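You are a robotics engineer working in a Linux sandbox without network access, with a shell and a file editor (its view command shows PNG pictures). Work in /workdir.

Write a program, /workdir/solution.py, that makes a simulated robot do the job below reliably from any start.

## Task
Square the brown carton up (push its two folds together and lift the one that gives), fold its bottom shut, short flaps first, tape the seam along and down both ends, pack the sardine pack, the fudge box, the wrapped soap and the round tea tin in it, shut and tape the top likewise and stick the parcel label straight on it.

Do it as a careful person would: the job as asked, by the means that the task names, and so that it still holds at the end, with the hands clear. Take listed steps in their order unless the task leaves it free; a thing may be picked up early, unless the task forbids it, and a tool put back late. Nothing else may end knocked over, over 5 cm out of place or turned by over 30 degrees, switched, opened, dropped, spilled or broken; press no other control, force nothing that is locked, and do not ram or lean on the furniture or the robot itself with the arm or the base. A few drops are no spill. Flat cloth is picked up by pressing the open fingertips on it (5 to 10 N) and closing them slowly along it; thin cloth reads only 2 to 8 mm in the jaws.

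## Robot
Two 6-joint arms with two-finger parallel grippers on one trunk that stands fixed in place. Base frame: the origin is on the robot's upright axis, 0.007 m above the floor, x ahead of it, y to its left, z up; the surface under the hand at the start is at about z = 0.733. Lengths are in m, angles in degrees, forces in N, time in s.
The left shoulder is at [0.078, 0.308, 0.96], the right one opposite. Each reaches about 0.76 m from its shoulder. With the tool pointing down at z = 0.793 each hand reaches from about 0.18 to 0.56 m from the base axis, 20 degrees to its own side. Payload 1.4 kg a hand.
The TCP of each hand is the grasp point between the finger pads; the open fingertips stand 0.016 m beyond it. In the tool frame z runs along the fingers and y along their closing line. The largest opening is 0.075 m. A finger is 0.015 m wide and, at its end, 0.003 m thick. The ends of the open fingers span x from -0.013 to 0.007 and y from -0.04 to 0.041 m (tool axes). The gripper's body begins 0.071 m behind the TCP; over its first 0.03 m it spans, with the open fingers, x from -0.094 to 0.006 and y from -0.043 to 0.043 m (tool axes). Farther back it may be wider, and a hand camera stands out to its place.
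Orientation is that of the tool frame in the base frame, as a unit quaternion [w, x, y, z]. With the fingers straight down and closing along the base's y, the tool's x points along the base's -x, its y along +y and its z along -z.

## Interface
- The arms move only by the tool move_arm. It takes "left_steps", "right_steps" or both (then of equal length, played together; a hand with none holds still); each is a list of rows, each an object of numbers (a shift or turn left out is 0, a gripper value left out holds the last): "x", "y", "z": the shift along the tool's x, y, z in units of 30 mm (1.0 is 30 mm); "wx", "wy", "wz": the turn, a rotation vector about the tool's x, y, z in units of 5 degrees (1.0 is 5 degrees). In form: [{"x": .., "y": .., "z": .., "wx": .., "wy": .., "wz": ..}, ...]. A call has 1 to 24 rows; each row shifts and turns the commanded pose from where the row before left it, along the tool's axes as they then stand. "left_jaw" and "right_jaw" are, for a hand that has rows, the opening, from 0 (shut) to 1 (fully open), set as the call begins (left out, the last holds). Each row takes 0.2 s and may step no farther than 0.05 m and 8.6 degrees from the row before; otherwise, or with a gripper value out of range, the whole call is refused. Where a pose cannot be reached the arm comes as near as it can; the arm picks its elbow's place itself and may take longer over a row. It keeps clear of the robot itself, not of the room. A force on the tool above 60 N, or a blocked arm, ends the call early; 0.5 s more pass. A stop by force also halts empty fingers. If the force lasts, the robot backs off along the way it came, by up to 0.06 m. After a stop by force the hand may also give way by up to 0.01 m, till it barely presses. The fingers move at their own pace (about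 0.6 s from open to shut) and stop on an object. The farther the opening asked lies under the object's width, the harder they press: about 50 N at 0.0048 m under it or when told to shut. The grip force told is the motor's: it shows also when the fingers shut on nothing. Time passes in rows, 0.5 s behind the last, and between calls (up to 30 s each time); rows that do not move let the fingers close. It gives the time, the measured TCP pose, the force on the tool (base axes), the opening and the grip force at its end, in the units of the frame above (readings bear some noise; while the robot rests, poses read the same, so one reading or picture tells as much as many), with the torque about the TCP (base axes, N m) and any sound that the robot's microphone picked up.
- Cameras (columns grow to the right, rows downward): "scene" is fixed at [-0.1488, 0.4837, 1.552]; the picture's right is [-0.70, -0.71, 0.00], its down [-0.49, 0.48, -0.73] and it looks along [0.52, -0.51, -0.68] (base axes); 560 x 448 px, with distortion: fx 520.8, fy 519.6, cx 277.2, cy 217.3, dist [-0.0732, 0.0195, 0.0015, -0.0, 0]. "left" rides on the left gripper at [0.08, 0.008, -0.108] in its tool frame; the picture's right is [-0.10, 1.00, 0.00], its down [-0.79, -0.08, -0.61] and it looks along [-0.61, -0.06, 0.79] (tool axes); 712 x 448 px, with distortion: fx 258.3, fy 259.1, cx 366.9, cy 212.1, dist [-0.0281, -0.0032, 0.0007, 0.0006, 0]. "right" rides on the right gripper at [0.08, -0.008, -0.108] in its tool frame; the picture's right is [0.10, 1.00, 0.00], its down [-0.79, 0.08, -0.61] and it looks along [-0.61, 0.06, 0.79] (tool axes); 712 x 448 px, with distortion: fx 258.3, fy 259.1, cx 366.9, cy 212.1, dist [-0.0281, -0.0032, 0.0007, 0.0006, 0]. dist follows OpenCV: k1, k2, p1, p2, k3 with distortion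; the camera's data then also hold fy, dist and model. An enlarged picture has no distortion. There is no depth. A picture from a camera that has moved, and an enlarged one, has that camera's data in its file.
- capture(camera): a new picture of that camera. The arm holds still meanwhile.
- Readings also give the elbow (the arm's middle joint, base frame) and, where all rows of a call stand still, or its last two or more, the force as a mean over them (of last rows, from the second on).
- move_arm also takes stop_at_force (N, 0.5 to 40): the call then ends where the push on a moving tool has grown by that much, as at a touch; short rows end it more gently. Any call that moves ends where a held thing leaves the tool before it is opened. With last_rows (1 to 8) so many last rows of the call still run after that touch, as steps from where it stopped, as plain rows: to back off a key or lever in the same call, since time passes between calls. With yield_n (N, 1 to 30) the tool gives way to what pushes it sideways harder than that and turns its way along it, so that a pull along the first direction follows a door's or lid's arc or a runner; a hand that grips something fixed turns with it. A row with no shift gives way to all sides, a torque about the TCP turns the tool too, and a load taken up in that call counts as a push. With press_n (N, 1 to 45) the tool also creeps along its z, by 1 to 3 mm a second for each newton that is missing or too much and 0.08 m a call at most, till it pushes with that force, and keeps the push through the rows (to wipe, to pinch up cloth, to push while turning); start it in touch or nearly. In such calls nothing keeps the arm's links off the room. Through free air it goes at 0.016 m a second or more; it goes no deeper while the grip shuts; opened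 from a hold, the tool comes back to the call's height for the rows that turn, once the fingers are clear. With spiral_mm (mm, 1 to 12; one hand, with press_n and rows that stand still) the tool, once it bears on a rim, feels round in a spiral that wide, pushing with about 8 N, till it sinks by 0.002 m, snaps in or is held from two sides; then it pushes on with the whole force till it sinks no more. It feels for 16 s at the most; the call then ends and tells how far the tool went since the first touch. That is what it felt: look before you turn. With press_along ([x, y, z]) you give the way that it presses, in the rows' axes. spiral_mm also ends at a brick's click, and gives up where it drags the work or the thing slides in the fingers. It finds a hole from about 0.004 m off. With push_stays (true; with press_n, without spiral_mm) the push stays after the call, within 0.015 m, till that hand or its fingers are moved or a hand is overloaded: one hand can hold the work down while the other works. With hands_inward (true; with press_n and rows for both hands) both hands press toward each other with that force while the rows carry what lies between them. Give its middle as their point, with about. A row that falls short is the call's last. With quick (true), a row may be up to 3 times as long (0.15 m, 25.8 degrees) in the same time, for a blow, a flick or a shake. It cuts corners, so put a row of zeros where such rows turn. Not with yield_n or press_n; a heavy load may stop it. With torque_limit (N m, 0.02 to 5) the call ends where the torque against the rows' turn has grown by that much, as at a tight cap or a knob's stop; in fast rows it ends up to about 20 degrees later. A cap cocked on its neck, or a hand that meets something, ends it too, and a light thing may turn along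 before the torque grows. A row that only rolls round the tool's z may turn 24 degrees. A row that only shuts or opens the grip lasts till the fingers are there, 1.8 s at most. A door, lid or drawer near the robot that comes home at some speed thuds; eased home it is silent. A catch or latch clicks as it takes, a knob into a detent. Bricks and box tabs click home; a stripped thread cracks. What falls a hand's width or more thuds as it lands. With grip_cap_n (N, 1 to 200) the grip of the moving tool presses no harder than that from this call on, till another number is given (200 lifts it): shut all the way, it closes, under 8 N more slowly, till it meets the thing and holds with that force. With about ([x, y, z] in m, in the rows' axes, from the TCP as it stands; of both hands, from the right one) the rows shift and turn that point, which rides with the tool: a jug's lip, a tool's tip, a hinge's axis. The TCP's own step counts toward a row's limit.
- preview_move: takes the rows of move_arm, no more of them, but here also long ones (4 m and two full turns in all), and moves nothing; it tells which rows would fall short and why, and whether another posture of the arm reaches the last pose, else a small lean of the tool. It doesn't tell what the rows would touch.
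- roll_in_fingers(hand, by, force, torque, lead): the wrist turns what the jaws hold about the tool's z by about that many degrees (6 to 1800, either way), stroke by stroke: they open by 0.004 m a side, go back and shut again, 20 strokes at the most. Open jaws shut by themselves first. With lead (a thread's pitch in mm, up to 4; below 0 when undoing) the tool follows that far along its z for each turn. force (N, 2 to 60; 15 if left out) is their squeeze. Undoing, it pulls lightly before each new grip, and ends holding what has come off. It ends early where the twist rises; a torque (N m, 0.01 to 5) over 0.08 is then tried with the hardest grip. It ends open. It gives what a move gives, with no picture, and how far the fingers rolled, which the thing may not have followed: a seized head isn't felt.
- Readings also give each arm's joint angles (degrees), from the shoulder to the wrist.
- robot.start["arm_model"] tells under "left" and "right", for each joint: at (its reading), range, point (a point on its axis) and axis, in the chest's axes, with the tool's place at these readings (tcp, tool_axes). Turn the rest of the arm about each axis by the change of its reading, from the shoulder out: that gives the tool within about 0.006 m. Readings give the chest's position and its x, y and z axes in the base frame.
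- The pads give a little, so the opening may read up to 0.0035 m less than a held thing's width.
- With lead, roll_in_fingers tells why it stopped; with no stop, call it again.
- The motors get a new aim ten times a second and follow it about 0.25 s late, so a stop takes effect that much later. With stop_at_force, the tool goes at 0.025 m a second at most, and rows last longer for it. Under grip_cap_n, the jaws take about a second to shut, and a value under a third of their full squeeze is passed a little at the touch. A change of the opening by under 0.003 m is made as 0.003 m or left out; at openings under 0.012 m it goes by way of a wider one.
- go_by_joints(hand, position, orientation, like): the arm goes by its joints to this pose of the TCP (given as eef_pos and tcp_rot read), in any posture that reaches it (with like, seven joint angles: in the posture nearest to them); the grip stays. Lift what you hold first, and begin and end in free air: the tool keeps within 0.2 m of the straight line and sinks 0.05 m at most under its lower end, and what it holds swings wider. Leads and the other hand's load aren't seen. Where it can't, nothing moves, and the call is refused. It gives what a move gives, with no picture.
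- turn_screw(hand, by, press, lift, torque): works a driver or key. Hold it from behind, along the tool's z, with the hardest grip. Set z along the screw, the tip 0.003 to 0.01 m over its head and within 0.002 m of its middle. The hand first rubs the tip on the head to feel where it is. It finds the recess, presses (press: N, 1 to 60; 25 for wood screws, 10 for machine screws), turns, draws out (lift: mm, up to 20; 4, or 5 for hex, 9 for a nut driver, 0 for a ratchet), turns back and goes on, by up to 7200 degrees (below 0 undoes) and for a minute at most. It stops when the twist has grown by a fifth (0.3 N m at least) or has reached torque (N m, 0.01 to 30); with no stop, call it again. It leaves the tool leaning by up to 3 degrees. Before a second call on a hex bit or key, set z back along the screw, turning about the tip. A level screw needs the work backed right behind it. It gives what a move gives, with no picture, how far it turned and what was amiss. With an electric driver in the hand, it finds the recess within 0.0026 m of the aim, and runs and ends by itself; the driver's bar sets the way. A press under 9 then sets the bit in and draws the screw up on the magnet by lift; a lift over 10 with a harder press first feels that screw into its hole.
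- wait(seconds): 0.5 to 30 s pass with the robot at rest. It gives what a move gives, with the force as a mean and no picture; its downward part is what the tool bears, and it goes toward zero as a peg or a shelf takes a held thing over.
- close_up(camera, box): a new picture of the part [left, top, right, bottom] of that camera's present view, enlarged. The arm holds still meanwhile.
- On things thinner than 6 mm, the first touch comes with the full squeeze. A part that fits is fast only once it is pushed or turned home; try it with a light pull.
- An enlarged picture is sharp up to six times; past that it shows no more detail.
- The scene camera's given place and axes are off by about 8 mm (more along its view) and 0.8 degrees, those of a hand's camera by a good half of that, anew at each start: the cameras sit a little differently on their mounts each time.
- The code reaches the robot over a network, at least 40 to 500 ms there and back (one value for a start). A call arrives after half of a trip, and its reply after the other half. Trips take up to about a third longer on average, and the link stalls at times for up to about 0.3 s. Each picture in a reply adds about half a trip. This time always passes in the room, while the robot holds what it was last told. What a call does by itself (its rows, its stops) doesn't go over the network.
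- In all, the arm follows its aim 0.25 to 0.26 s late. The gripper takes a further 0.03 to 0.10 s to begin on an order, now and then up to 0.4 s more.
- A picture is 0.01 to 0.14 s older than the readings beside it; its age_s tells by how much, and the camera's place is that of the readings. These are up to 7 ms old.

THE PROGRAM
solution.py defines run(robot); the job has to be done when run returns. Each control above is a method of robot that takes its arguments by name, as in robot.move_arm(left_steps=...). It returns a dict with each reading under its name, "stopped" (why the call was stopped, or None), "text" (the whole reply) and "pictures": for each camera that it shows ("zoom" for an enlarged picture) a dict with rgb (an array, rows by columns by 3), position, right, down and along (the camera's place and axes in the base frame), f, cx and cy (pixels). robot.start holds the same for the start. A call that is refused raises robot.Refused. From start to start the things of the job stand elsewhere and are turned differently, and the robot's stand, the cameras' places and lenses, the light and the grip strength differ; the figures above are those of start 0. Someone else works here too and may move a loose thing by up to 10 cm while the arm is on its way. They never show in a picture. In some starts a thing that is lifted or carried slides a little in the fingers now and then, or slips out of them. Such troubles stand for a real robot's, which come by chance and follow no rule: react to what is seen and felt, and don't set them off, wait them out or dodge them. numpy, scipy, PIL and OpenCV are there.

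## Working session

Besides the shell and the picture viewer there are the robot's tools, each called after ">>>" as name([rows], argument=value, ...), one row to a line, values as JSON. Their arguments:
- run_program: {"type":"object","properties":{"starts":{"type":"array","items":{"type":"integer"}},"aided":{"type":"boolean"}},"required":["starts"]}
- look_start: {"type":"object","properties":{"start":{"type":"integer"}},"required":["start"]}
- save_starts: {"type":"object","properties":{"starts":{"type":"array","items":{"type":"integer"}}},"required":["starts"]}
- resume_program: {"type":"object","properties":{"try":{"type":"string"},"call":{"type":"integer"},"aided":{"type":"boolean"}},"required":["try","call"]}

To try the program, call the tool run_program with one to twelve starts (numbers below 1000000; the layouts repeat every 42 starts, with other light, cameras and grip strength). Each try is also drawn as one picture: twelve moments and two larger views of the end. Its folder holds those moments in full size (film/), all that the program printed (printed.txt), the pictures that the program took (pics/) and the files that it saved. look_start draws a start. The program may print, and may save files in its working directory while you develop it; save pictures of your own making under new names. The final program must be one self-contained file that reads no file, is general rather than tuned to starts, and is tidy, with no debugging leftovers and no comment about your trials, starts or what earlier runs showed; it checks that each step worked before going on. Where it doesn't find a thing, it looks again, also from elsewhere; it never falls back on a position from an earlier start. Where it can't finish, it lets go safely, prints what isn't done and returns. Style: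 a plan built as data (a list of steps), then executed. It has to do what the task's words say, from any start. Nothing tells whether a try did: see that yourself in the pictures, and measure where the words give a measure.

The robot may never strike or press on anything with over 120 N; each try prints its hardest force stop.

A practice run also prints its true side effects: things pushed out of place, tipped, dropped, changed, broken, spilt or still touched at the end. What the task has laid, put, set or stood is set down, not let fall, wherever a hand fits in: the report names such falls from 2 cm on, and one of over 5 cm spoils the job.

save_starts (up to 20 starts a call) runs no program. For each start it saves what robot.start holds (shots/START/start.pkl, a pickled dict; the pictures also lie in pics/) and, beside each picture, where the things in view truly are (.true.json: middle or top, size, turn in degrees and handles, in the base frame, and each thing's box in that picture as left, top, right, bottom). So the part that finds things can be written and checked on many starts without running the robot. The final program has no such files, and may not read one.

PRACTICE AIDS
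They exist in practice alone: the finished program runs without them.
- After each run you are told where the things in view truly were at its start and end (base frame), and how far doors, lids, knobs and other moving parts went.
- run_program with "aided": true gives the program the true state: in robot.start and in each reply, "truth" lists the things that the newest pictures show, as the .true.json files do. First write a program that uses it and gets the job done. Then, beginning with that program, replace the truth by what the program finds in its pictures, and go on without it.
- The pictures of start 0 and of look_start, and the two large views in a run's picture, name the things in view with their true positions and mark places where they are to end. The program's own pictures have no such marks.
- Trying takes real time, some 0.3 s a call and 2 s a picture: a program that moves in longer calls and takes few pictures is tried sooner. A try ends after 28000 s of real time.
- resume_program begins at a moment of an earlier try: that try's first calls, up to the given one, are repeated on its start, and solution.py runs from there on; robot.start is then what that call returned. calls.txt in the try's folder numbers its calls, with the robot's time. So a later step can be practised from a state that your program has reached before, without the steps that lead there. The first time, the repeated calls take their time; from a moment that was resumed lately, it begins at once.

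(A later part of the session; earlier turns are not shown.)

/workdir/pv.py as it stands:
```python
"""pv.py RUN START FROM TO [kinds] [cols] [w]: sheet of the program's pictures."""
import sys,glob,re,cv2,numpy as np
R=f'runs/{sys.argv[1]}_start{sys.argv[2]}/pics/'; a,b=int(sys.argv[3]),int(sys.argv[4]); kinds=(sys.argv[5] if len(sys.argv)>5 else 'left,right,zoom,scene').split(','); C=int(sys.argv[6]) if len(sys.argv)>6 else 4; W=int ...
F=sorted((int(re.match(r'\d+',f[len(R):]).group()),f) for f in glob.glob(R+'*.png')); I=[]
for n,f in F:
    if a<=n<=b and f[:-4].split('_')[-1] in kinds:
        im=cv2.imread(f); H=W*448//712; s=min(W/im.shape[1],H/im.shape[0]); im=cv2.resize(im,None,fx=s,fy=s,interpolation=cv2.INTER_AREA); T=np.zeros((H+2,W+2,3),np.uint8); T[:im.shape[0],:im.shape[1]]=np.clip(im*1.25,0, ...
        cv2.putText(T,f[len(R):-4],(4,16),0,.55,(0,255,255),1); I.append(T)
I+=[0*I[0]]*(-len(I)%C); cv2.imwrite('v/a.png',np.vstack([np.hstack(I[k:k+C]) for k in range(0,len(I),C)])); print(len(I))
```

```bash
cd /workdir; grep -h "   pick\|   pack\|   put" runs/131_start57/log.txt | cut -c1-160 | head -40;  grep -h "   pick\|   put" runs/1{27,28,29,30,31}_start*/log.txt | grep -v "(([lr] [012][.)]" | cut -c1-170 | head -50
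```

```text
51    pick tea tin ((l 0.2))
56    pick tea tin ((l 0))
69    put tea tin ((l 0.1)) [275 100 757]
443    pick tape gun ((r 0.6))
458    put tape gun ((r 0.1)) [502 -575 768]
467    pick tape gun ((r 0.2))
606    put tape gun ((right 3.64 margin 17 lack [0 0 0] q [-41 59 -32 61 16 101])) [502 -575 768]
616    pick tape gun ((r 0.4))
632    put tape gun ((r 0.1)) [531 -636 768]
693    pack sardine pack 72.9
693    pick fudge box ((l 0.5))
705    put fudge box ((l 0)) [425 75 756]
718    pick sardine pack ((l 0.1))
732    put sardine pack ((l 0)) [325 0 752]
744    pick sardine pack ((r 0.1))
770    put sardine pack ((r 1.1)) [491 -230 769]
794    pack fudge box 15.9
794    pick fudge box ((l 0.2))
806    put fudge box ((l 0.2)) [325 0 756]
819    pick fudge box ((r 0.1))
845    put fudge box ((r 1.1)) [441 -127 772]
869    pack wrapped soap 2.17
869    pick wrapped soap ((r 2.2))
894    put wrapped soap ((right 3 margin 29 lack [0 0.5 0.6] q [18 14 4 59 -41 76])) [446 -264 761]
928    put wrapped soap ((r 0.1)) [425 -450 752]
950    pack wrapped soap 0.0423
950    pick wrapped soap ((r 0))
973    put wrapped soap ((r 1.3)) [395 -163 762]
998    pack tea tin 0.0178
998    pick tea tin ((r 0))
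1022    put tea tin ((right 2.65 margin 15 lack [0 0.8 0.7] q [8 20 -8 73 -7 68])) [420 -230 766]
1237    pick tape gun ((r 0.4))
1253    put tape gun ((r 0.1)) [502 -575 768]
1262    pick tape gun ((r 0.2))
1374    put tape gun ((right 3.6 margin 19 lack [0 0 0] q [-43 59 -32 60 19 99])) [502 -575 768]
1386    pick tape gun ((r 0.4))
1400    put tape gun ((r 0.2)) [531 -636 768]
548    put tape gun ((right 2.53 margin 6 lack [0 0 0] q [-54 32 16 35 18 112])) [388 -576 770]
800    put tea tin ((right 4.02 margin 13 lack [0 0.7 1] q [19 12 1 75 -4 -100])) [407 -242 768]
594    put tape gun ((right 3.79 margin 19 lack [0 0 0] q [-29 59 -32 60 19 99])) [567 -458 770]
1311    put tape gun ((right 3.81 margin 18 lack [0 0 0] q [-27 58 -30 60 19 100])) [567 -448 770]
629    put tape gun ((right 3.81 margin 16 lack [0 0 0] q [-50 61 -36 63 13 102])) [443 -648 767]
766    pick fudge box ((left 13.3 margin 37 lack [0 1.8] q [-53 30 10 49 -6 81]))
1282    put tape gun ((right 3.67 margin 17 lack [0 0 0] q [-51 62 -35 59 20 101])) [453 -648 767]
826    pick wrapped soap ((left 7.5 margin 5 lack [0.8 0.8] q [-21 72 -46 51 -40 -110]))
834    pick wrapped soap ((left 2.71 margin 19 lack [0 0.2] q [-25 58 -32 45 -32 71]))
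51    pick wrapped soap ((left 3.17 margin 39 lack [0 0.4] q [-29 45 -13 28 -23 50]))
1016    pick sardine pack ((right 3.89 margin 16 lack [0 0] q [53 56 -34 72 -14 -35]))
1040    put sardine pack ((right 2.98 margin 23 lack [0 0.6 0.6] q [21 17 -3 57 -11 -95])) [493 -223 778]
672    put tape gun ((right 2.58 margin 4 lack [0 0 0] q [-38 39 3 41 15 114])) [483 -517 769]
952    put tea tin ((right 2.67 margin 14 lack [0 0.8 0.7] q [8 14 -2 74 -8 72])) [405 -231 768]
811    put wrapped soap ((left 4.86 margin 41 lack [0.4 0.4 0.8] q [-57 19 41 -7 43 -43])) [375 25 759]
891    put tea tin ((right 3.05 margin 17 lack [0 0.8 0.7] q [15 16 -4 70 -25 77])) [418 -246 772]
719    put tape gun ((right 3.55 margin 19 lack [0 0 0] q [-47 34 14 41 17 97])) [384 -517 764]
1404    put tape gun ((right 3.52 margin 19 lack [0 0 0] q [-48 36 12 38 24 97])) [404 -517 764]
872    pick fudge box ((left 6.18 margin 18 lack [0.3 1.1] q [-32 49 -23 70 -36 99]))
144    pick fudge box ((left 6.3 margin 13 lack [0 1.1] q [-31 53 -28 71 -24 105]))
751    put tape gun ((right 4.56 margin 8 lack [0 0 0] q [-63 66 -48 69 18 97])) [376 -730 766]
727    pick wrapped soap ((right 2.61 margin 11 lack [0.3 0.1] q [40 57 -31 76 17 84]))
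748    put wrapped soap ((right 4.37 margin 15 lack [0 0.8 0.7] q [21 13 2 71 -12 -96])) [410 -246 763]
610    pick tape gun ((right 2.65 margin 6 lack [0 0] q [-73 67 -51 63 18 98]))
764    pick fudge box ((right 2.87 margin 3 lack [0 0.4] q [68 61 -43 70 -5 -111]))
849    put fudge box ((right 2.54 margin 17 lack [0 0.7 0.8] q [21 11 2 59 21 -97])) [418 -128 780]
876    pick wrapped soap ((left 3.1 margin 35 lack [0.6 0.7] q [-3 17 43 53 -21 -41]))
972    put tea tin ((right 2.69 margin 13 lack [0 0.8 0.8] q [11 15 -4 75 -10 72])) [398 -231 773]
51    pick fudge box ((left 7.67 margin 21 lack [0 1.3] q [-55 50 -20 63 -5 -60]))
1316    put sardine pack ((right 3.02 margin 27 lack [0 0.6 0.8] q [5 9 11 61 24 67])) [394 -149 763]
1369    pick fudge box ((right 3.97 margin 26 lack [0 0.3] q [53 39 1 62 2 8]))
1392    put fudge box ((right 4.22 margin 21 lack [0 0.3 0.8] q [21 1 19 49 -9 -96])) [452 -240 765]
812    put tea tin ((right 4.31 margin 8 lack [0 0.9 0.8] q [20 14 -4 80 18 -95])) [380 -164 776]
113    put tea tin ((right 2.51 margin 5 lack [0 0.5 0.6] q [22 39 1 50 -2 -113])) [475 -175 756]
797    pick sardine pack ((left 3.2 margin 34 lack [0 0] q [-11 2 45 38 -3 30]))
802    pick sardine pack ((left 2.9 margin 26 lack [0 0] q [2 -2 56 9 -23 37]))
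1051    put tea tin ((right 2.51 margin 16 lack [0 0.8 0.8] q [13 13 -1 72 -19 75])) [402 -237 777]
50    pick wrapped soap ((left 2.93 margin 40 lack [0 0.4] q [-29 45 -12 27 -23 50]))
964    put tea tin ((right 3.55 margin 13 lack [0 0.8 0.7] q [12 17 -7 75 -19 78])) [417 -245 774]
580    put tape gun ((right 3.52 margin 19 lack [0 0 0] q [-38 55 -26 59 17 99])) [500 -540 773]
1377    put tape gun ((right 3.53 margin 19 lack [0 0 0] q [-39 55 -24 57 19 99])) [500 -540 773]
680    put tape gun ((right 3.57 margin 20 lack [0 0 0] q [-47 58 -31 62 16 95])) [466 -599 768]
1411    put tape gun ((right 3.55 margin 18 lack [0 0 0] q [-49 56 -24 57 19 98])) [460 -605 768]
725    pick sardine pack ((right 4.41 margin 19 lack [0.7 1] q [69 56 -32 61 2 -13]))
1005    put tea tin ((right 3.53 margin 21 lack [0 0.8 0.7] q [26 5 20 63 -28 -93])) [403 -274 761]
1084    pick tea tin ((right 2.58 margin 10 lack [0 0] q [45 62 -37 24 -3 4]))
1107    put tea tin ((right 5.37 margin 3 lack [0 0.3 1] q [11 12 -0 79 53 -115])) [379 -120 810]
660    put tape gun ((right 3.56 margin 18 lack [0 0 0] q [-45 50 -18 56 17 100])) [474 -572 776]
1365    put tape gun ((right 3.57 margin 18 lack [0 0 0] q [-45 49 -17 55 17 100])) [474 -572 776]
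77    pick wrapped soap ((left 6.49 margin 35 lack [0 0.8] q [-41 46 -16 46 -3 46]))
```

```bash
cd /workdir; sed -n 1,242p p/rig.py
```

```text
from models import *

# ---------------------------------------------------------------- driving the robot

CAMERAS = SIDES + ("scene",)
OPEN, GENTLY = 0.075, 0.025

# The whole trim holds that of each arm, and then the scene camera's nudge.
ARM_SPREAD = np.repeat([0.009, 0.04, 0.0045, 0.007, 0.0025, 0.007], 3)
TRIM_SPREAD = np.r_[ARM_SPREAD, ARM_SPREAD, 0.008, 0.008, 0.014, [0.014] * 3]
TRIM_OF = {"left": slice(0, 18), "right": slice(18, 36), "scene": slice(36, 42)}

# What a hand carries, in the tool frame: balls that cover it, its weight and where that acts, and the point that it works with;
# then its name, the thing itself, and the tool's pose in its level frame.
Load = namedtuple("Load", "balls weight middle point name thing grip", defaults=(np.zeros((0, 4)), 0.0, TIP, TIP, None, None, None))
Shot = namedtuple("Shot", "camera picture joints openings")


class Failed(Exception):
    """Something did not go as it should; the step may be tried again."""


def trimmed_eye(shot, trim):
    own = trim[..., TRIM_OF[shot.camera]]
    if shot.camera == "scene":
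        return pose(shot.picture["position"], axes(shot.picture["along"], shot.picture["right"])) @ nudge(own)
    arm = Arm(shot.camera, own)
    return arm.forward(shot.joints[shot.camera] + arm.offsets) @ arm.mount


def trim_effect(shot, trim):
    """How each value of the trim nudges the shot's camera."""
    return offset(trimmed_eye(shot, trim), trimmed_eye(shot, trim + 1e-4 * np.eye(len(trim)))).T / 1e-4


class Rig:
    """The robot with true poses in and out: it makes up for joint offsets, friction and softness."""

    def __init__(self, robot):
        self.robot, self.reply, self.sounds, self.wariness = robot, robot.start, "", 0.0
        self.scene = robot.start["pictures"]["scene"]
        self.set_trim(0 * TRIM_SPREAD, np.diag(TRIM_SPREAD ** 2))
        self.greys = {camera: [] for camera in CAMERAS}
        self.load = {side: Load() for side in SIDES}
        self.friction = {side: FRICTION for side in SIDES}
        self.sent, self.aim, self.drag, self.bias, self.push = {}, {}, {}, {}, {}
        self.restart(*SIDES)

    def set_trim(self, trim, doubt):
        self.trim, self.trim_doubt = trim, doubt
        self.arms = {side: Arm(side, trim[TRIM_OF[side]]) for side in SIDES}

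    def restart(self, *sides):
        """Take the measured poses as the commanded ones, as the robot does after a stop."""
        for side in sides:
            self.sent[side], self.aim[side] = self.reading(side), self.joints(side)
            self.drag[side], self.bias[side], self.push[side] = np.zeros(6), np.zeros(6), np.zeros(3)

    def regain(self, side):
        """Command a hand to where it is, since its command isn't known after a row that fell short."""
        here = self.reply
        self.restart(side)
        self.call("go_by_joints", hand=side, position=here[side + "_eef_pos"], orientation=here[side + "_tcp_rot"], like=here[side + "_joint angles"])

    def call(self, control, **arguments):
        try:
            reply = getattr(self.robot, control)(**arguments)
        except self.robot.Refused as refusal:
            raise Failed(f"{control} was refused: {refusal}") from refusal
        peek("call", self, control, reply)  #D
        if "left_eef_pos" in reply:
            self.reply = reply
        self.sounds += " ".join(line for line in reply["text"].split("\n") if "heard" in line)
        return reply

    def reading(self, side):
        return pose(self.reply[side + "_eef_pos"], Rotation.from_quat(np.roll(self.reply[side + "_tcp_rot"], -1)).as_matrix())

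    def joints(self, side):
        return AS_READ[side].inverse(self.reading(side))[0] + self.arms[side].offsets

    def hand(self, side):
        return self.arms[side].forward(self.joints(side))

    def point(self, side):
        """Where the fingertips, or the working point of what they hold, are."""
        return apply(self.hand(side), self.load[side].point)

    def lag(self, side):
        """From the working point to where it should be."""
        return apply(self.arms[side].forward(self.aim[side]), self.load[side].point) - self.point(side)

    def opening(self, side):
        return self.reply[side + "_grip_width"]

    def has_lost(self, side, before):
        """Whether the jaws, which stood at this opening before, may have lost something that they are meant to hold."""
        meant = 0.0005 < self.opening(side) < 0.015 or self.load[side].name or self.load[side].weight
        return bool(meant) and self.opening(side) < max(0.012, before - 0.002)

    def give(self, side, q, force):
        """How far the joints yield under the hand's load and this push."""
        load = self.load[side]
        torque = np.einsum("...ij,...i", self.arms[side].jacobian(q, load.point), force) + load.weight * self.arms[side].jacobian(q, load.middle)[..., 2, :]
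        return torque / STIFFNESS

    def rubbing(self, side, q):
        """How far friction holds the joints back, going the way they last went."""
        return self.drag[side] * self.friction[side] * [1, 1 + 0.8 * max(math.sin(q[1]), -0.3), 1, 1, 1, 1]

    def effort(self, side):
        """The force that the working point exerts, as the joints' yielding shows it."""
        q = self.joints(side)
        strain = AS_READ[side].inverse(self.sent[side])[0] + self.arms[side].offsets - q - self.give(side, q, np.zeros(3)) - self.rubbing(side, q)
        return np.linalg.lstsq(self.arms[side].jacobian(q, self.load[side].point).T / (STIFFNESS * FRICTION)[:, None], strain / FRICTION, rcond=None)[0]

    def leads(self, side, path, forces):
        """By how much the command must run ahead of each joint vector, against friction and softness."""
        at, drags = self.joints(side), []
        for q in path + 0.2 * (self.give(side, path, forces) - self.give(side, path, self.push[side])):
            moving = 1 - np.exp(-((q - at) / 0.004) ** 2)
            self.drag[side] = self.drag[side] + moving * (np.sign(q - at) - self.drag[side])
            at = at + moving * (q - at)
            drags.append(self.rubbing(side, q))
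        return np.array(drags) + self.bias[side] - self.arms[side].offsets + self.give(side, path, forces)

    def learn_friction(self, side):
        """After a move through free air: joints that fell short have more friction than was thought."""
        short = np.clip((self.aim[side] - self.joints(side)) * self.drag[side] ** 3, -0.015, 0.015)
        self.friction[side] = np.clip(self.friction[side] + 0.2 * short, 0.3 * FRICTION, 2.5 * FRICTION)

    def play(self, paths, push=None, jaws=None, **options):
        """Take the arms through joint vectors, one a row, while their pushes change to the given ones."""
        commands = {}
        for side, path in paths.items():
            forces = np.linspace(self.push[side], (push or {}).get(side, np.zeros(3)), len(path) + 1)[1:]
            wanted = admissible(side, path + self.leads(side, path, forces), max(self.opening(side), (jaws or {}).get(side, 0)))
            commands[side] = np.vstack([AS_READ[side].inverse(self.sent[side])[0], wanted])
            self.aim[side], self.push[side] = path[-1], forces[-1]
        steps = [gap(P[:-1], P[1:]) for side, Q in commands.items() for P in [AS_READ[side].forward(Q)]]
        parts = np.max([np.maximum(far / 0.046, turned / 8) for far, turned in steps], 0).astype(int) + 1
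        poses = {side: AS_READ[side].forward(np.concatenate([np.linspace(a, b, n + 1)[1:] for a, b, n in zip(Q, Q[1:], parts)]))
                 for side, Q in commands.items()}
        options.update({side + "_jaw": float(np.clip(width / OPEN, 0, 1)) for side, width in (jaws or {}).items()})
        for first in range(0, parts.sum(), 24):
            for side, P in poses.items():
                P = np.array([self.sent[side], *P[first:first + 24]])
                rows = offset(P[:-1], P[1:]) / np.repeat([0.03, math.radians(5)], 3)
                options[side + "_steps"] = [dict(zip(("x", "y", "z", "wx", "wy", "wz"), row)) for row in rows.tolist()]
            openings, reply = {side: self.opening(side) for side in SIDES}, self.call("move_arm", **options)
            self.sent.update({side: P[first:first + 24][-1] for side, P in poses.items()})
            log("     strain", {k: (mm(gap(self.sent[k], self.reading(k))[0]), round(gap(self.sent[k], self.reading(k))[1])) for k in poses}, parts.sum()) if max(gap(self.sent[k], self.reading(k))[0] for k in poses) > 0.1 else None  #D
            if any(f"{side} hand): the held thing left" in (reply["stopped"] or "") and not self.has_lost(side, openings[side]) for side in SIDES):
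                done = sum(np.linalg.norm(path - self.joints(side), axis=1) for side, path in paths.items()).argmin()
                self.sent = {side: self.reading(side) for side in SIDES}
                return self.play({side: paths.get(side, np.array([self.aim[side]] * len(parts)))[done:] for side in SIDES}, self.push)
            if reply["stopped"]:
                self.restart(*SIDES)
                raise Failed(reply["stopped"])
            if "out of reach" in reply["text"]:
                self.wariness += 0.008
                self.restart(*paths)
                for side in paths:
                    self.regain(side)
                raise Failed("a pose was out of reach")
        for side in paths:
            if np.linalg.norm(self.lag(side)) > 0.055:
                log("   lag", mm(self.lag(side)), self.effort(side).round())  #D
                raise Failed(f"the {side} hand was held up")

    def move(self, goals, speed=0.12, rest=0, **options):
        """Move hands in straight lines to a pose each, or through equally many."""
        ways = {side: np.array([self.arms[side].forward(self.aim[side]), *np.reshape(goal, (-1, 4, 4))]) for side, goal in goals.items()}
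        steps = [gap(P[:-1], P[1:]) for P in ways.values()]
        parts = np.max([np.maximum(far, turned / 250) / (0.2 * speed) for far, turned in steps], 0).astype(int) + 1
        paths = {}
        for side, P in ways.items():
            poses = np.concatenate([blend(A, B, np.linspace(0, 1, n + 1)[1:]) for A, B, n in zip(P, P[1:], parts)] + [P[-1:]] * rest)
            paths[side], margin = self.arms[side].inverse(poses)
            if margin.min() < -8:
                raise Failed(f"the {side} arm cannot go that way")
        self.play(paths, **options)

    def creep(self, goals, within=0.003, tries=3, most=12.0, loose=None, share=1.0, **options):
        """Move, then make up for a share of what the hands lack, but not along the loose ways or beyond a force. True if they got there."""
        for left in range(tries)[::-1]:
            self.move(goals, **options)
            goals, lacks = {side: self.arms[side].forward(self.aim[side]) for side in goals}, {}
            for side, goal in goals.items():
                ways = np.reshape((loose or {}).get(side, []), (-1, 3))
                goal = pose(-ways.T @ ways @ self.lag(side)) @ goal
                far, turned = gap(goal @ pose(self.load[side].point), self.hand(side) @ pose(self.load[side].point))
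                if max(far, 0.0012 * turned) > within:
                    lacks[side] = share * np.clip(self.arms[side].inverse(goal)[0] - self.joints(side), -0.15, 0.15)
            if not lacks:
                return True
            for side, lack in lacks.items() if left else ():
                strain = np.linalg.norm(self.effort(side) - self.push[side]) / most
                kept = np.median([0 * lack, self.bias[side], self.bias[side] + lack], 0)
                self.bias[side] = np.where(lack * self.drag[side] > 0, self.bias[side] + lack, kept) / max(1, strain)
        return False

    def ease(self, *sides, **push):
        """Let hands stay where they are, with no strain left in the arms but the pushes given."""
        self.bias.update({side: np.zeros(6) for side in sides})
        self.play({side: np.array([self.joints(side)] * 3) for side in sides}, push)

    def lift_off(self, side):
        """Take fingertips off what they press on: backwards, as they may have dug in, and up."""
        self.ease(side)
        self.move({side: pose(np.outer([0.004, 0.03], Z)) @ self.hand(side) @ pose(-0.02 * Z)}, 0.05)

    def grip(self, side, width, force=200):
        """Set the jaws and give the opening that they come to. Opening leaves the cap on their force as it is."""
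        cap = {} if width else {"grip_cap_n": force}
        self.play({side: np.array([self.aim[side]] * (4 if force > 50 else 16))}, self.push, {side: width}, **cap)
        return self.opening(side)

    def wait(self, seconds):
        self.call("wait", seconds=seconds)

    def snapshot(self, camera, picture):
        return Shot(camera, picture, {side: self.joints(side) - self.arms[side].offsets for side in SIDES}, {side: self.opening(side) for side in SIDES})

    def shoot(self, camera, around=None):
        """A new picture; the scene camera's is enlarged to the points given."""
        if around is not None and camera == "scene":
            size = np.array(self.scene["rgb"].shape[1::-1])
            local = apply(inv(trimmed_eye(self.snapshot(camera, self.scene), self.trim)), around)
            pixels = local[:, :2] / local[:, 2:] * self.scene["f"] + [self.scene["cx"], self.scene["cy"]]
            half = size * np.clip((0.5 * np.ptp(pixels, axis=0) + 25) / size, 0.1, 0.5).max()
            middle = np.clip((pixels.min(0) + pixels.max(0)) / 2, half, size - half)
            box = np.r_[middle - half, middle + half].astype(int).tolist()
            return self.snapshot(camera, self.call("close_up", camera=camera, box=box)["pictures"]["zoom"])
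        return self.snapshot(camera, self.call("capture", camera=camera)["pictures"][camera])

    def view(self, shot):
        effect, camera = trim_effect(shot, self.trim), shot.camera
        play = np.repeat([0.0004, 0.0004] if camera == "scene" else np.multiply([0.0015, 0.005], 1 + np.linalg.norm(self.push[camera]) / 3), 3)
        lumps = [lump for side in SIDES for lump in self.arms[side].lumps(shot.joints[side] + self.arms[side].offsets, shot.openings[side], side == camera)]
        return View(shot.picture, trimmed_eye(shot, self.trim), np.linalg.cholesky(effect @ self.trim_doubt @ effect.T + np.diag(play ** 2)),
                    lumps, np.median(self.greys[camera], 0) if self.greys[camera] else None)
```

```bash
cd /workdir; cat > ends.py <<'E'
"""ends.py RUN starts...: the last zoomed scene picture and the last hand pictures."""
import sys,glob,re,cv2,numpy as np
I=[]
for n in sys.argv[2:]:
    R=f'runs/{sys.argv[1]}_start{n}/pics/'; F=sorted((int(re.match(r'\d+',f[len(R):]).group()),f) for f in glob.glob(R+'*.png')); row=[]
    for kind in ('zoom','left','right'):
        im=cv2.imread([f for _,f in F if kind in f][-1]); im=np.clip(im*(115/im.mean()),0,255).astype(np.uint8)
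        if kind!='zoom':
            h=cv2.cvtColor(im,cv2.COLOR_BGR2HSV); im=im[0:260,190:530]
        im=cv2.resize(im,(300,235),interpolation=cv2.INTER_AREA); row.append(im)
    row=np.hstack(row); cv2.putText(row,n,(4,18),0,.6,(0,255,255),2); I.append(row)
I+=[0*I[0]]*(len(I)%2); cv2.imwrite('v/a.png',np.vstack([np.hstack(I[k:k+2]) for k in range(0,len(I),2)]))
E
python3 ends.py 132 200 201 202 203 204 205 206 207 208 209 210 211
```

```text
(no output)
```

View /workdir/v/a.png

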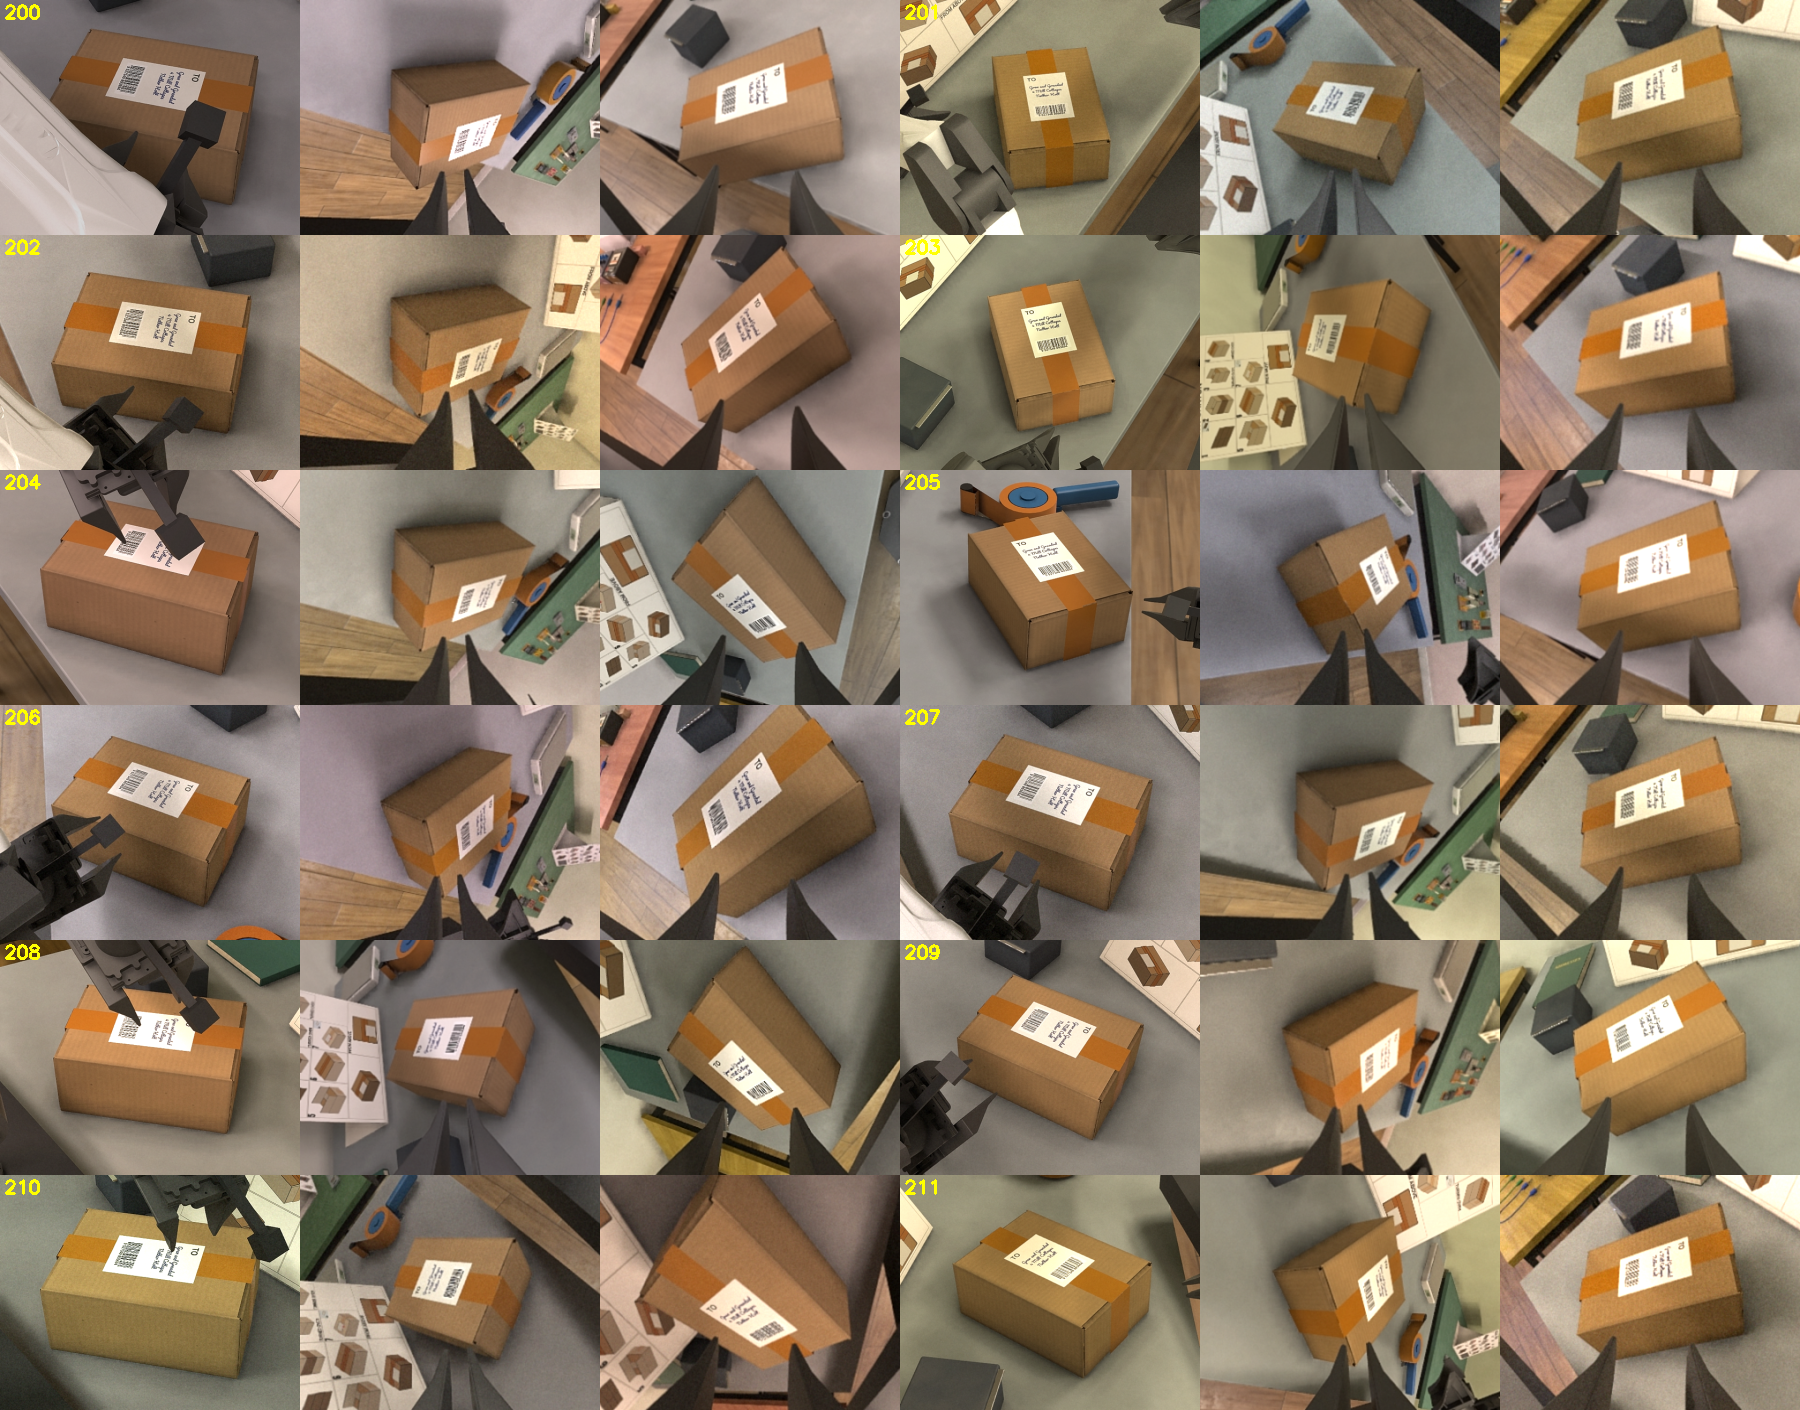

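```bash
cd /workdir; python3 pv.py 132 200 470 900 zoom 7 270; cat p/taper.py
```

```text
35
from gunner import *

# ---------------------------------------------------------------- taping

# The roller's way: along the seam and above it, the gun's backward lean, and the push along the seam and upward.
# It goes lightly round the edges, where a push would make it jump.
END = LENGTH / 2 + CARD / 2 + ROLLER
TAPE_WAY = np.array([(-END - 0.05, -0.03, 12, 0, 0), (-END - 0.004, -0.067, 12, 0, 0), (-END, -0.067, 12, 6.2, 0), (-END, -0.0135, 12, 6.2, 0),
                     (-END, -0.015, 12, 1, 0), (-END + 0.002, 0.015, 14, 0.5, 0), (-0.107, ROLLER + 0.002, 16, 0.5, 0),
                     (-0.107, ROLLER, 16, 0.5, -6), (-0.112, ROLLER, 16, 0, -6), (0.009, ROLLER, 16, 0.7, -6),
                     (0.091, ROLLER, -25, 0.7, -6), (0.113, ROLLER, -30, 0, -6), (0.112, ROLLER, -30, 0, -1), (END + 0.002, 0.012, -40, 0, 0),
                     (END + 0.002, -0.016, -45, 0, 0), (END, -0.015, -45, -5.4, 0), (END, -0.066, -45, -5.4, 0), (END + 0.004, -0.066, -45, 0, 0),
                     (END + 0.045, -0.066, -31, 0, 0)])

# The tape is heard to pay out once for each such length. The roller goes by these, since sounds close together are heard as one.
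RIP = 0.02

# The way's stretches: from which row to which, and how often the tape is heard if it sticks all along: one way, and to and fro.
UP_WALL, OVER_EDGE, FIRST_HALF = (0, 3, 3, 3), (3, 8, 0, 0), (8, 9, 6, 11)
SECOND_HALF, DOWN_WALL, CUT = (9, 11, 5, 9), (11, 16, 3, 3), (16, 18, 0, 0)
HANDOVER = SECOND_HALF[0]

# The left hand holds first on both long flaps, then beside the seam; steeply and with both pads, else it slides or digs in.
# The jaws' opening; and the choices for the far fingertip's place along and across the seam, and the hand's heading, tilt and roll.
FIRST_HOLD = OPEN, grid((0.065, 0.08), [-OPEN / 2], [0], range(0, 37, 4), [180])
SECOND_HOLD = 0.055, grid((0.06, 0.08, 0.1), [-0.074], range(45, 91, 5), range(31, 48, 4), [0])


def gun_poses(S, way):
    return S @ pose(way[:, :1] * X + way[:, 1:2] * Z, rot(Y, -way[:, 2]) @ axes(Y, -Z))


class Taper(Gunner):
    """Tapes a seam with the gun in the right hand, while the left one holds the carton."""

    def taping(self):
        """The errand of taking the gun in a grip that reaches all along the seam."""
        grips, prefer = gun_grips(True)
        stages = [Stage(gun @ GUN_HOLD @ grips @ turn(Y, slid), 0, ()) for gun in gun_poses(seam_frame(self.carton), TAPE_WAY) for slid in (-3, 3)]
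        prefer = prefer + np.minimum(2 * self.rate("right", stages, stay=0), DOABLE)
        return Errand("tape gun", grips, prefer - prefer.min())

    def hold_for(self, S, moments, opening, choices):
        """The left hand's best way to press on the shut carton while the gun passes."""
        along, _, head, tilt, roll = choices.T
        turns, solids = rot(Z, -head) @ rot(Y, 180 + tilt) @ rot(Z, roll), self.solids("carton", "tape gun")
        poses = S @ tip_at(choices[:, :3] * [1, 1, 0] + opening / 2 * np.abs(turns[:, :, 1]) * [-1, 1, 0], turns)
        stages = [Stage(P, opening, solids + gun, other=q) for P, some in ((pose(0.075 * Z) @ poses, moments[:1]), (poses, moments)) for gun, q in some]
        return self.choose("left", stages, ((tilt - 25) / 30) ** 2 + np.maximum(0, tilt - 39) / 5 + 10 * (along - along.min()))

    def tape_plan(self, carton, grip):
        """The right hand's way with the gun, and the left hand's two holds."""
        S, held = seam_frame(carton), balls_round(shape("tape gun", Thing(pose())), grip)
        guns = gun_poses(S, TAPE_WAY)
        way = self.choose("right", [Stage(gun @ grip, 0.022, self.solids("carton", "tape gun"), held=held) for gun in guns], stay=0)
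        bulk = [solid._replace(half=np.add(solid.half, 0.012 * bool(solid.colour))) for solid in shape("tape gun", Thing(pose()))]
        passing = [(moved(gun, bulk), q) for gun, q in zip(guns, self.arms["right"].inverse(way.poses)[0])][HANDOVER:]
        return way, self.hold_for(S, passing[:1], *FIRST_HOLD), self.hold_for(S, passing, *SECOND_HOLD)

    def set_for_taping(self, attempt, end):
        """Set the carton so that the gun gets all along its seam. If the gun is in the hand already, it is put back for this only at need."""
        def cost(carton, grip=GUN_HOLD @ gun_grips(True)[0][2]):
            return max(0, np.dot([choice.cost for choice in self.tape_plan(carton, grip)], [3, 1, 1]) - 3.5)

        if self.load["right"].name:
            folded = flap_angles(self.watch(free=["left"]), LONG, end).min() > AJAR - 5
            if folded and cost(self.carton, inv(self.load["right"].thing.pose)) < 2 * FAIR:
                return
            self.return_gun(0)
            if not folded:
                raise Failed("a long flap has risen")
        elif self.gun_amiss()[0] > 0.1 and attempt < 2:
            self.return_gun(0)
        self.set_handy(attempt, yaw=TAPING, further_cost=cost)

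    def roll(self, S, way):
        """Run the roller through these rows of its way. Where it presses, it follows the card as that yields, and is held back if it runs ahead.

        It inches up to the seam's ends, so as not to shoot over them."""
        grip, plane = inv(self.load["right"].thing.pose), S[:3, :3:2]
        for start, goal in zip(way, way[1:]):
            for step in np.linspace(start, goal, max(1, round(np.linalg.norm((goal - start)[:2]) / RIP + 0.2)) + 1)[1:]:
                gun, push, inward = gun_poses(S, step[None])[0], plane @ step[3:], plane @ np.sign(np.trunc(step[3:] / 3))
                sunk = np.clip((self.point("right") - gun[:3, 3]) @ inward, -0.006, 0.014) if self.push["right"] @ inward > 3 else 0.006
                onward = plane @ np.sign(np.trunc((goal - start)[:2] / 0.01)) * inward.any()
                gun = pose(sunk * inward + 0.8 * min(0, self.lag("right") @ onward) * onward) @ gun
                heard = len(self.sounds)  #D
                tries, share = (5, 0.35) if inward[2] < -0.5 and abs(step[0]) > 0.11 else (2, 1.0)
                self.creep({"right": gun @ grip}, 0.004, tries, 4, {"right": unit(push)}, share, speed=0.04, push={"right": push})
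                log("     roll", mm(step[:2]), mm(apply(inv(S), self.point("right"))), (self.effort("right") @ S[:3, :3]).round(), self.sounds[heard:].replace("heard: ", ""))  #D
                if self.opening("right") < 0.012:
                    raise Failed("the tape gun slipped out of the jaws")
                if inward.any() and np.linalg.norm(self.lag("right") @ S[:3, :3] / [0.032, 0.02, 0.032]) > 1:
                    raise Failed("the tape gun's roller left its way")

    def lay_tape(self, S, *stretches):
        """Roll along stretches, and to and fro over each, farther and more firmly, if too little tape paid out. Gives whether it stuck all along."""
        stuck = True
        for first, last, once, twice in stretches:
            way = TAPE_WAY[first:last + 1]
            self.roll(S, way)
            log("   rips", self.sounds.count("rip"), "of", once)  #D
            firm, lacking = way[np.abs(way[:, 3:] - way[-1, 3:]).max(1) < 1] * [1, 1, 1, 1.25, 1.4], self.sounds.count("rip") < once
            on_wall = np.abs(firm[:, 3:4]) > 1
            for _ in range(2):
                if lacking:
                    firm, self.sounds = firm + np.where(on_wall, [0, 0.003, 0, 0, 0], firm * [0.025, 0, 0, 0, 0]), ""
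                    self.roll(S, [*(np.where(on_wall, 1, [1, 1, 1, -1, 1]) * firm)[::-1], *firm])
                    log("   again", self.sounds.count("rip"))  #D
                    lacking = self.sounds.count("rip") < twice
            stuck, self.sounds = stuck and not lacking, ""
        return stuck

    def tape(self, attempt, end):
        """Press the long flaps shut, and lay tape up one end of the carton, along the seam and down the other end."""
        self.shut.discard(end)
        if not self.load["right"].name:
            self.take_gun(self.taping())
        for _ in range(2):
            way, first, second = self.tape_plan(self.watch(free=["left"]), inv(self.load["right"].thing.pose))
            log("   tape", why(way, first, second))  #D
            self.come_to([way, first], (None, OPEN))
            self.check_held("right")
        self.move({"left": pose(0.035 * Z) @ first.poses[1]}, 0.05)
        self.creep({"left": first.poses[1]}, 0.005, 2, loose={"left": Z}, speed=GENTLY, push={"left": -20 * Z})
        carton = self.watch(bent(self.carton, {(wall, end): 90 for wall in WALLS}), free=())
        if flap_angles(carton, LONG, end).min() < 78 - 3 * attempt:
            raise Failed("the long flaps did not go down")
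        S, self.things["carton"] = seam_frame(carton), bent(carton, {(wall, end): 90 for wall in WALLS})
        self.shut.add(end)
        self.load["right"] = self.load["right"]._replace(point=self.load["right"].thing.pose[:3, 3])
        self.sounds = ""
        stuck = self.lay_tape(S, UP_WALL, OVER_EDGE, FIRST_HALF)
        self.ease(*SIDES, right=-6 * Z)
        self.move({"left": first.poses[0]}, 0.05)
        second = self.tape_plan(self.watch(free=()), inv(self.load["right"].thing.pose))[2]
        log("   second", why(second))  #D
        self.come_to([second], SECOND_HOLD[:1], 2 * DOABLE)
        self.move({"left": pose(0.03 * Z) @ second.poses[1]})
        self.creep({"left": second.poses[1]}, 0.004, 2, loose={"left": Z}, speed=0.035)
        self.move({"left": second.poses[1]}, rest=3, push={"left": (0.7 * len(self.packed) - 20) * Z})
        S = seam_frame(self.watch(free=()))
        stuck &= self.lay_tape(S, SECOND_HALF, DOWN_WALL, CUT)
        self.load["right"] = self.load["right"]._replace(point=TIP)
        self.lift_off("left")
        log("   lifted off", mm(self.lag("left")), self.effort("left").round())  #D
        self.lookout("left", S[:3, 3], 0.5, 0.45)
        if not stuck:
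            raise Failed("the tape did not stick all along")
```

View /workdir/v/a.png

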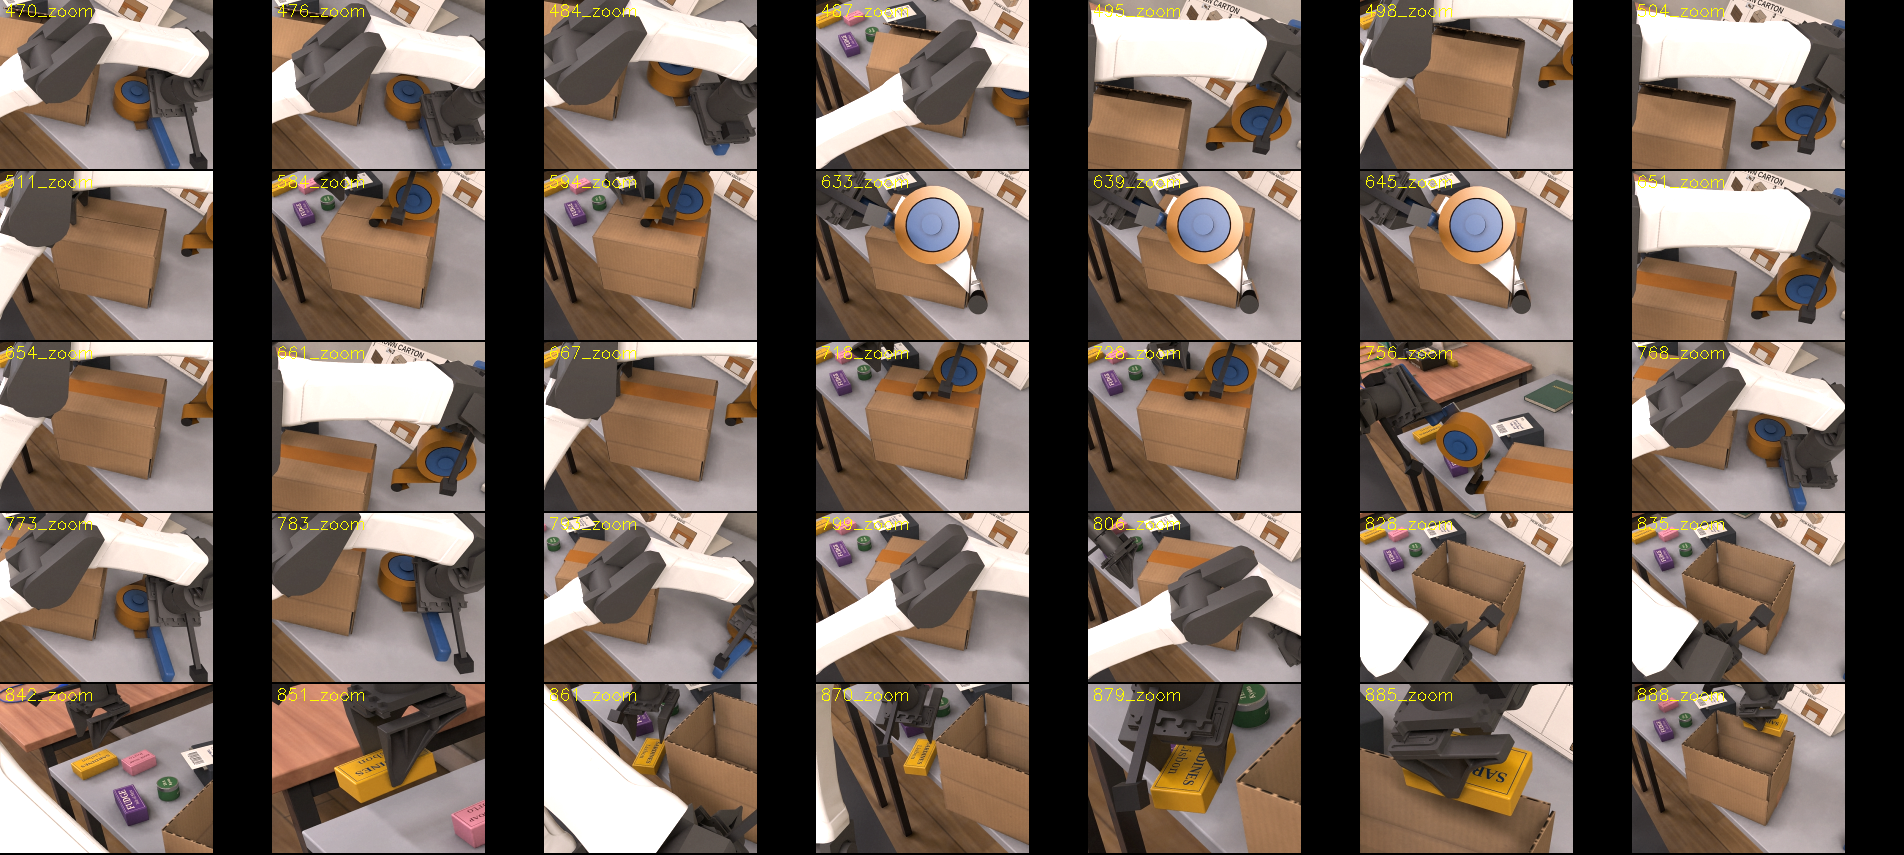

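```bash
cd /workdir; cat > bots.py <<'E'
"""bots.py RUN starts...: pictures of the taped bottom, just before the carton is turned over."""
import sys,glob,re,cv2,json,numpy as np
I=[]
for n in sys.argv[2:]:
    R=f'runs/{sys.argv[1]}_start{n}/pics/'; F=sorted((int(re.match(r'\d+',f[len(R):]).group()),f) for f in glob.glob(R+'*.png')); row=[]
    N=np.array([k for k,_ in F]); D=np.diff(N)
    T=[k for k in range(len(D)-7) if D[k]>=33 and D[k+1]==D[k+2]==1 and D[k+3]<14 and D[k+6]>=17]
    k=[t for t in T if N[t]<N[T[0]]+330][-1]+7; last=k+int(np.argmax(D[k:]>=15)); print(n,N[T],N[k],N[last],end='; ')
    Z=[f for _,f in F[k:last+1] if 'zoom' in f]; L=[f for _,f in F[k:last+1] if 'left' in f]; Rr=[f for _,f in F[k:last+1] if 'right' in f]
    for f in (Z[-2],L[-2],Rr[-1]):
        im=cv2.imread(f); im=np.clip(im*(115/im.mean()),0,255).astype(np.uint8)
        if 'left' in f: im=im[0:260,190:530]
        if 'right' in f: im=im[0:420,100:640]
        row.append(cv2.resize(im,(300,235),interpolation=cv2.INTER_AREA))
    row=np.hstack(row); cv2.putText(row,n,(4,18),0,.6,(0,255,255),2); I.append(row)
I+=[0*I[0]]*(len(I)%2); cv2.imwrite('v/a.png',np.vstack([np.hstack(I[k:k+2]) for k in range(0,len(I),2)]))
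E
python3 bots.py 132 200 201 202 203 204 205 206 207 208 209 210 211
```

```text
200 [ 511  667 1371] 751 806; 201 [ 575 1182] 680 735; 202 [1188] 1264 1321; 203 [ 531 1347] 625 654; 204 [ 514 1166] 616 645; 205 [513] 615 644; 206 [ 541 1162] 642 671; 207 [ 527 1277] 624 677; 208 [568] 645 673; 209 [ 650 1377] 774 803; 210 [ 542 1245] 639 667; 211 [ 519 1089] 595 624; 
```

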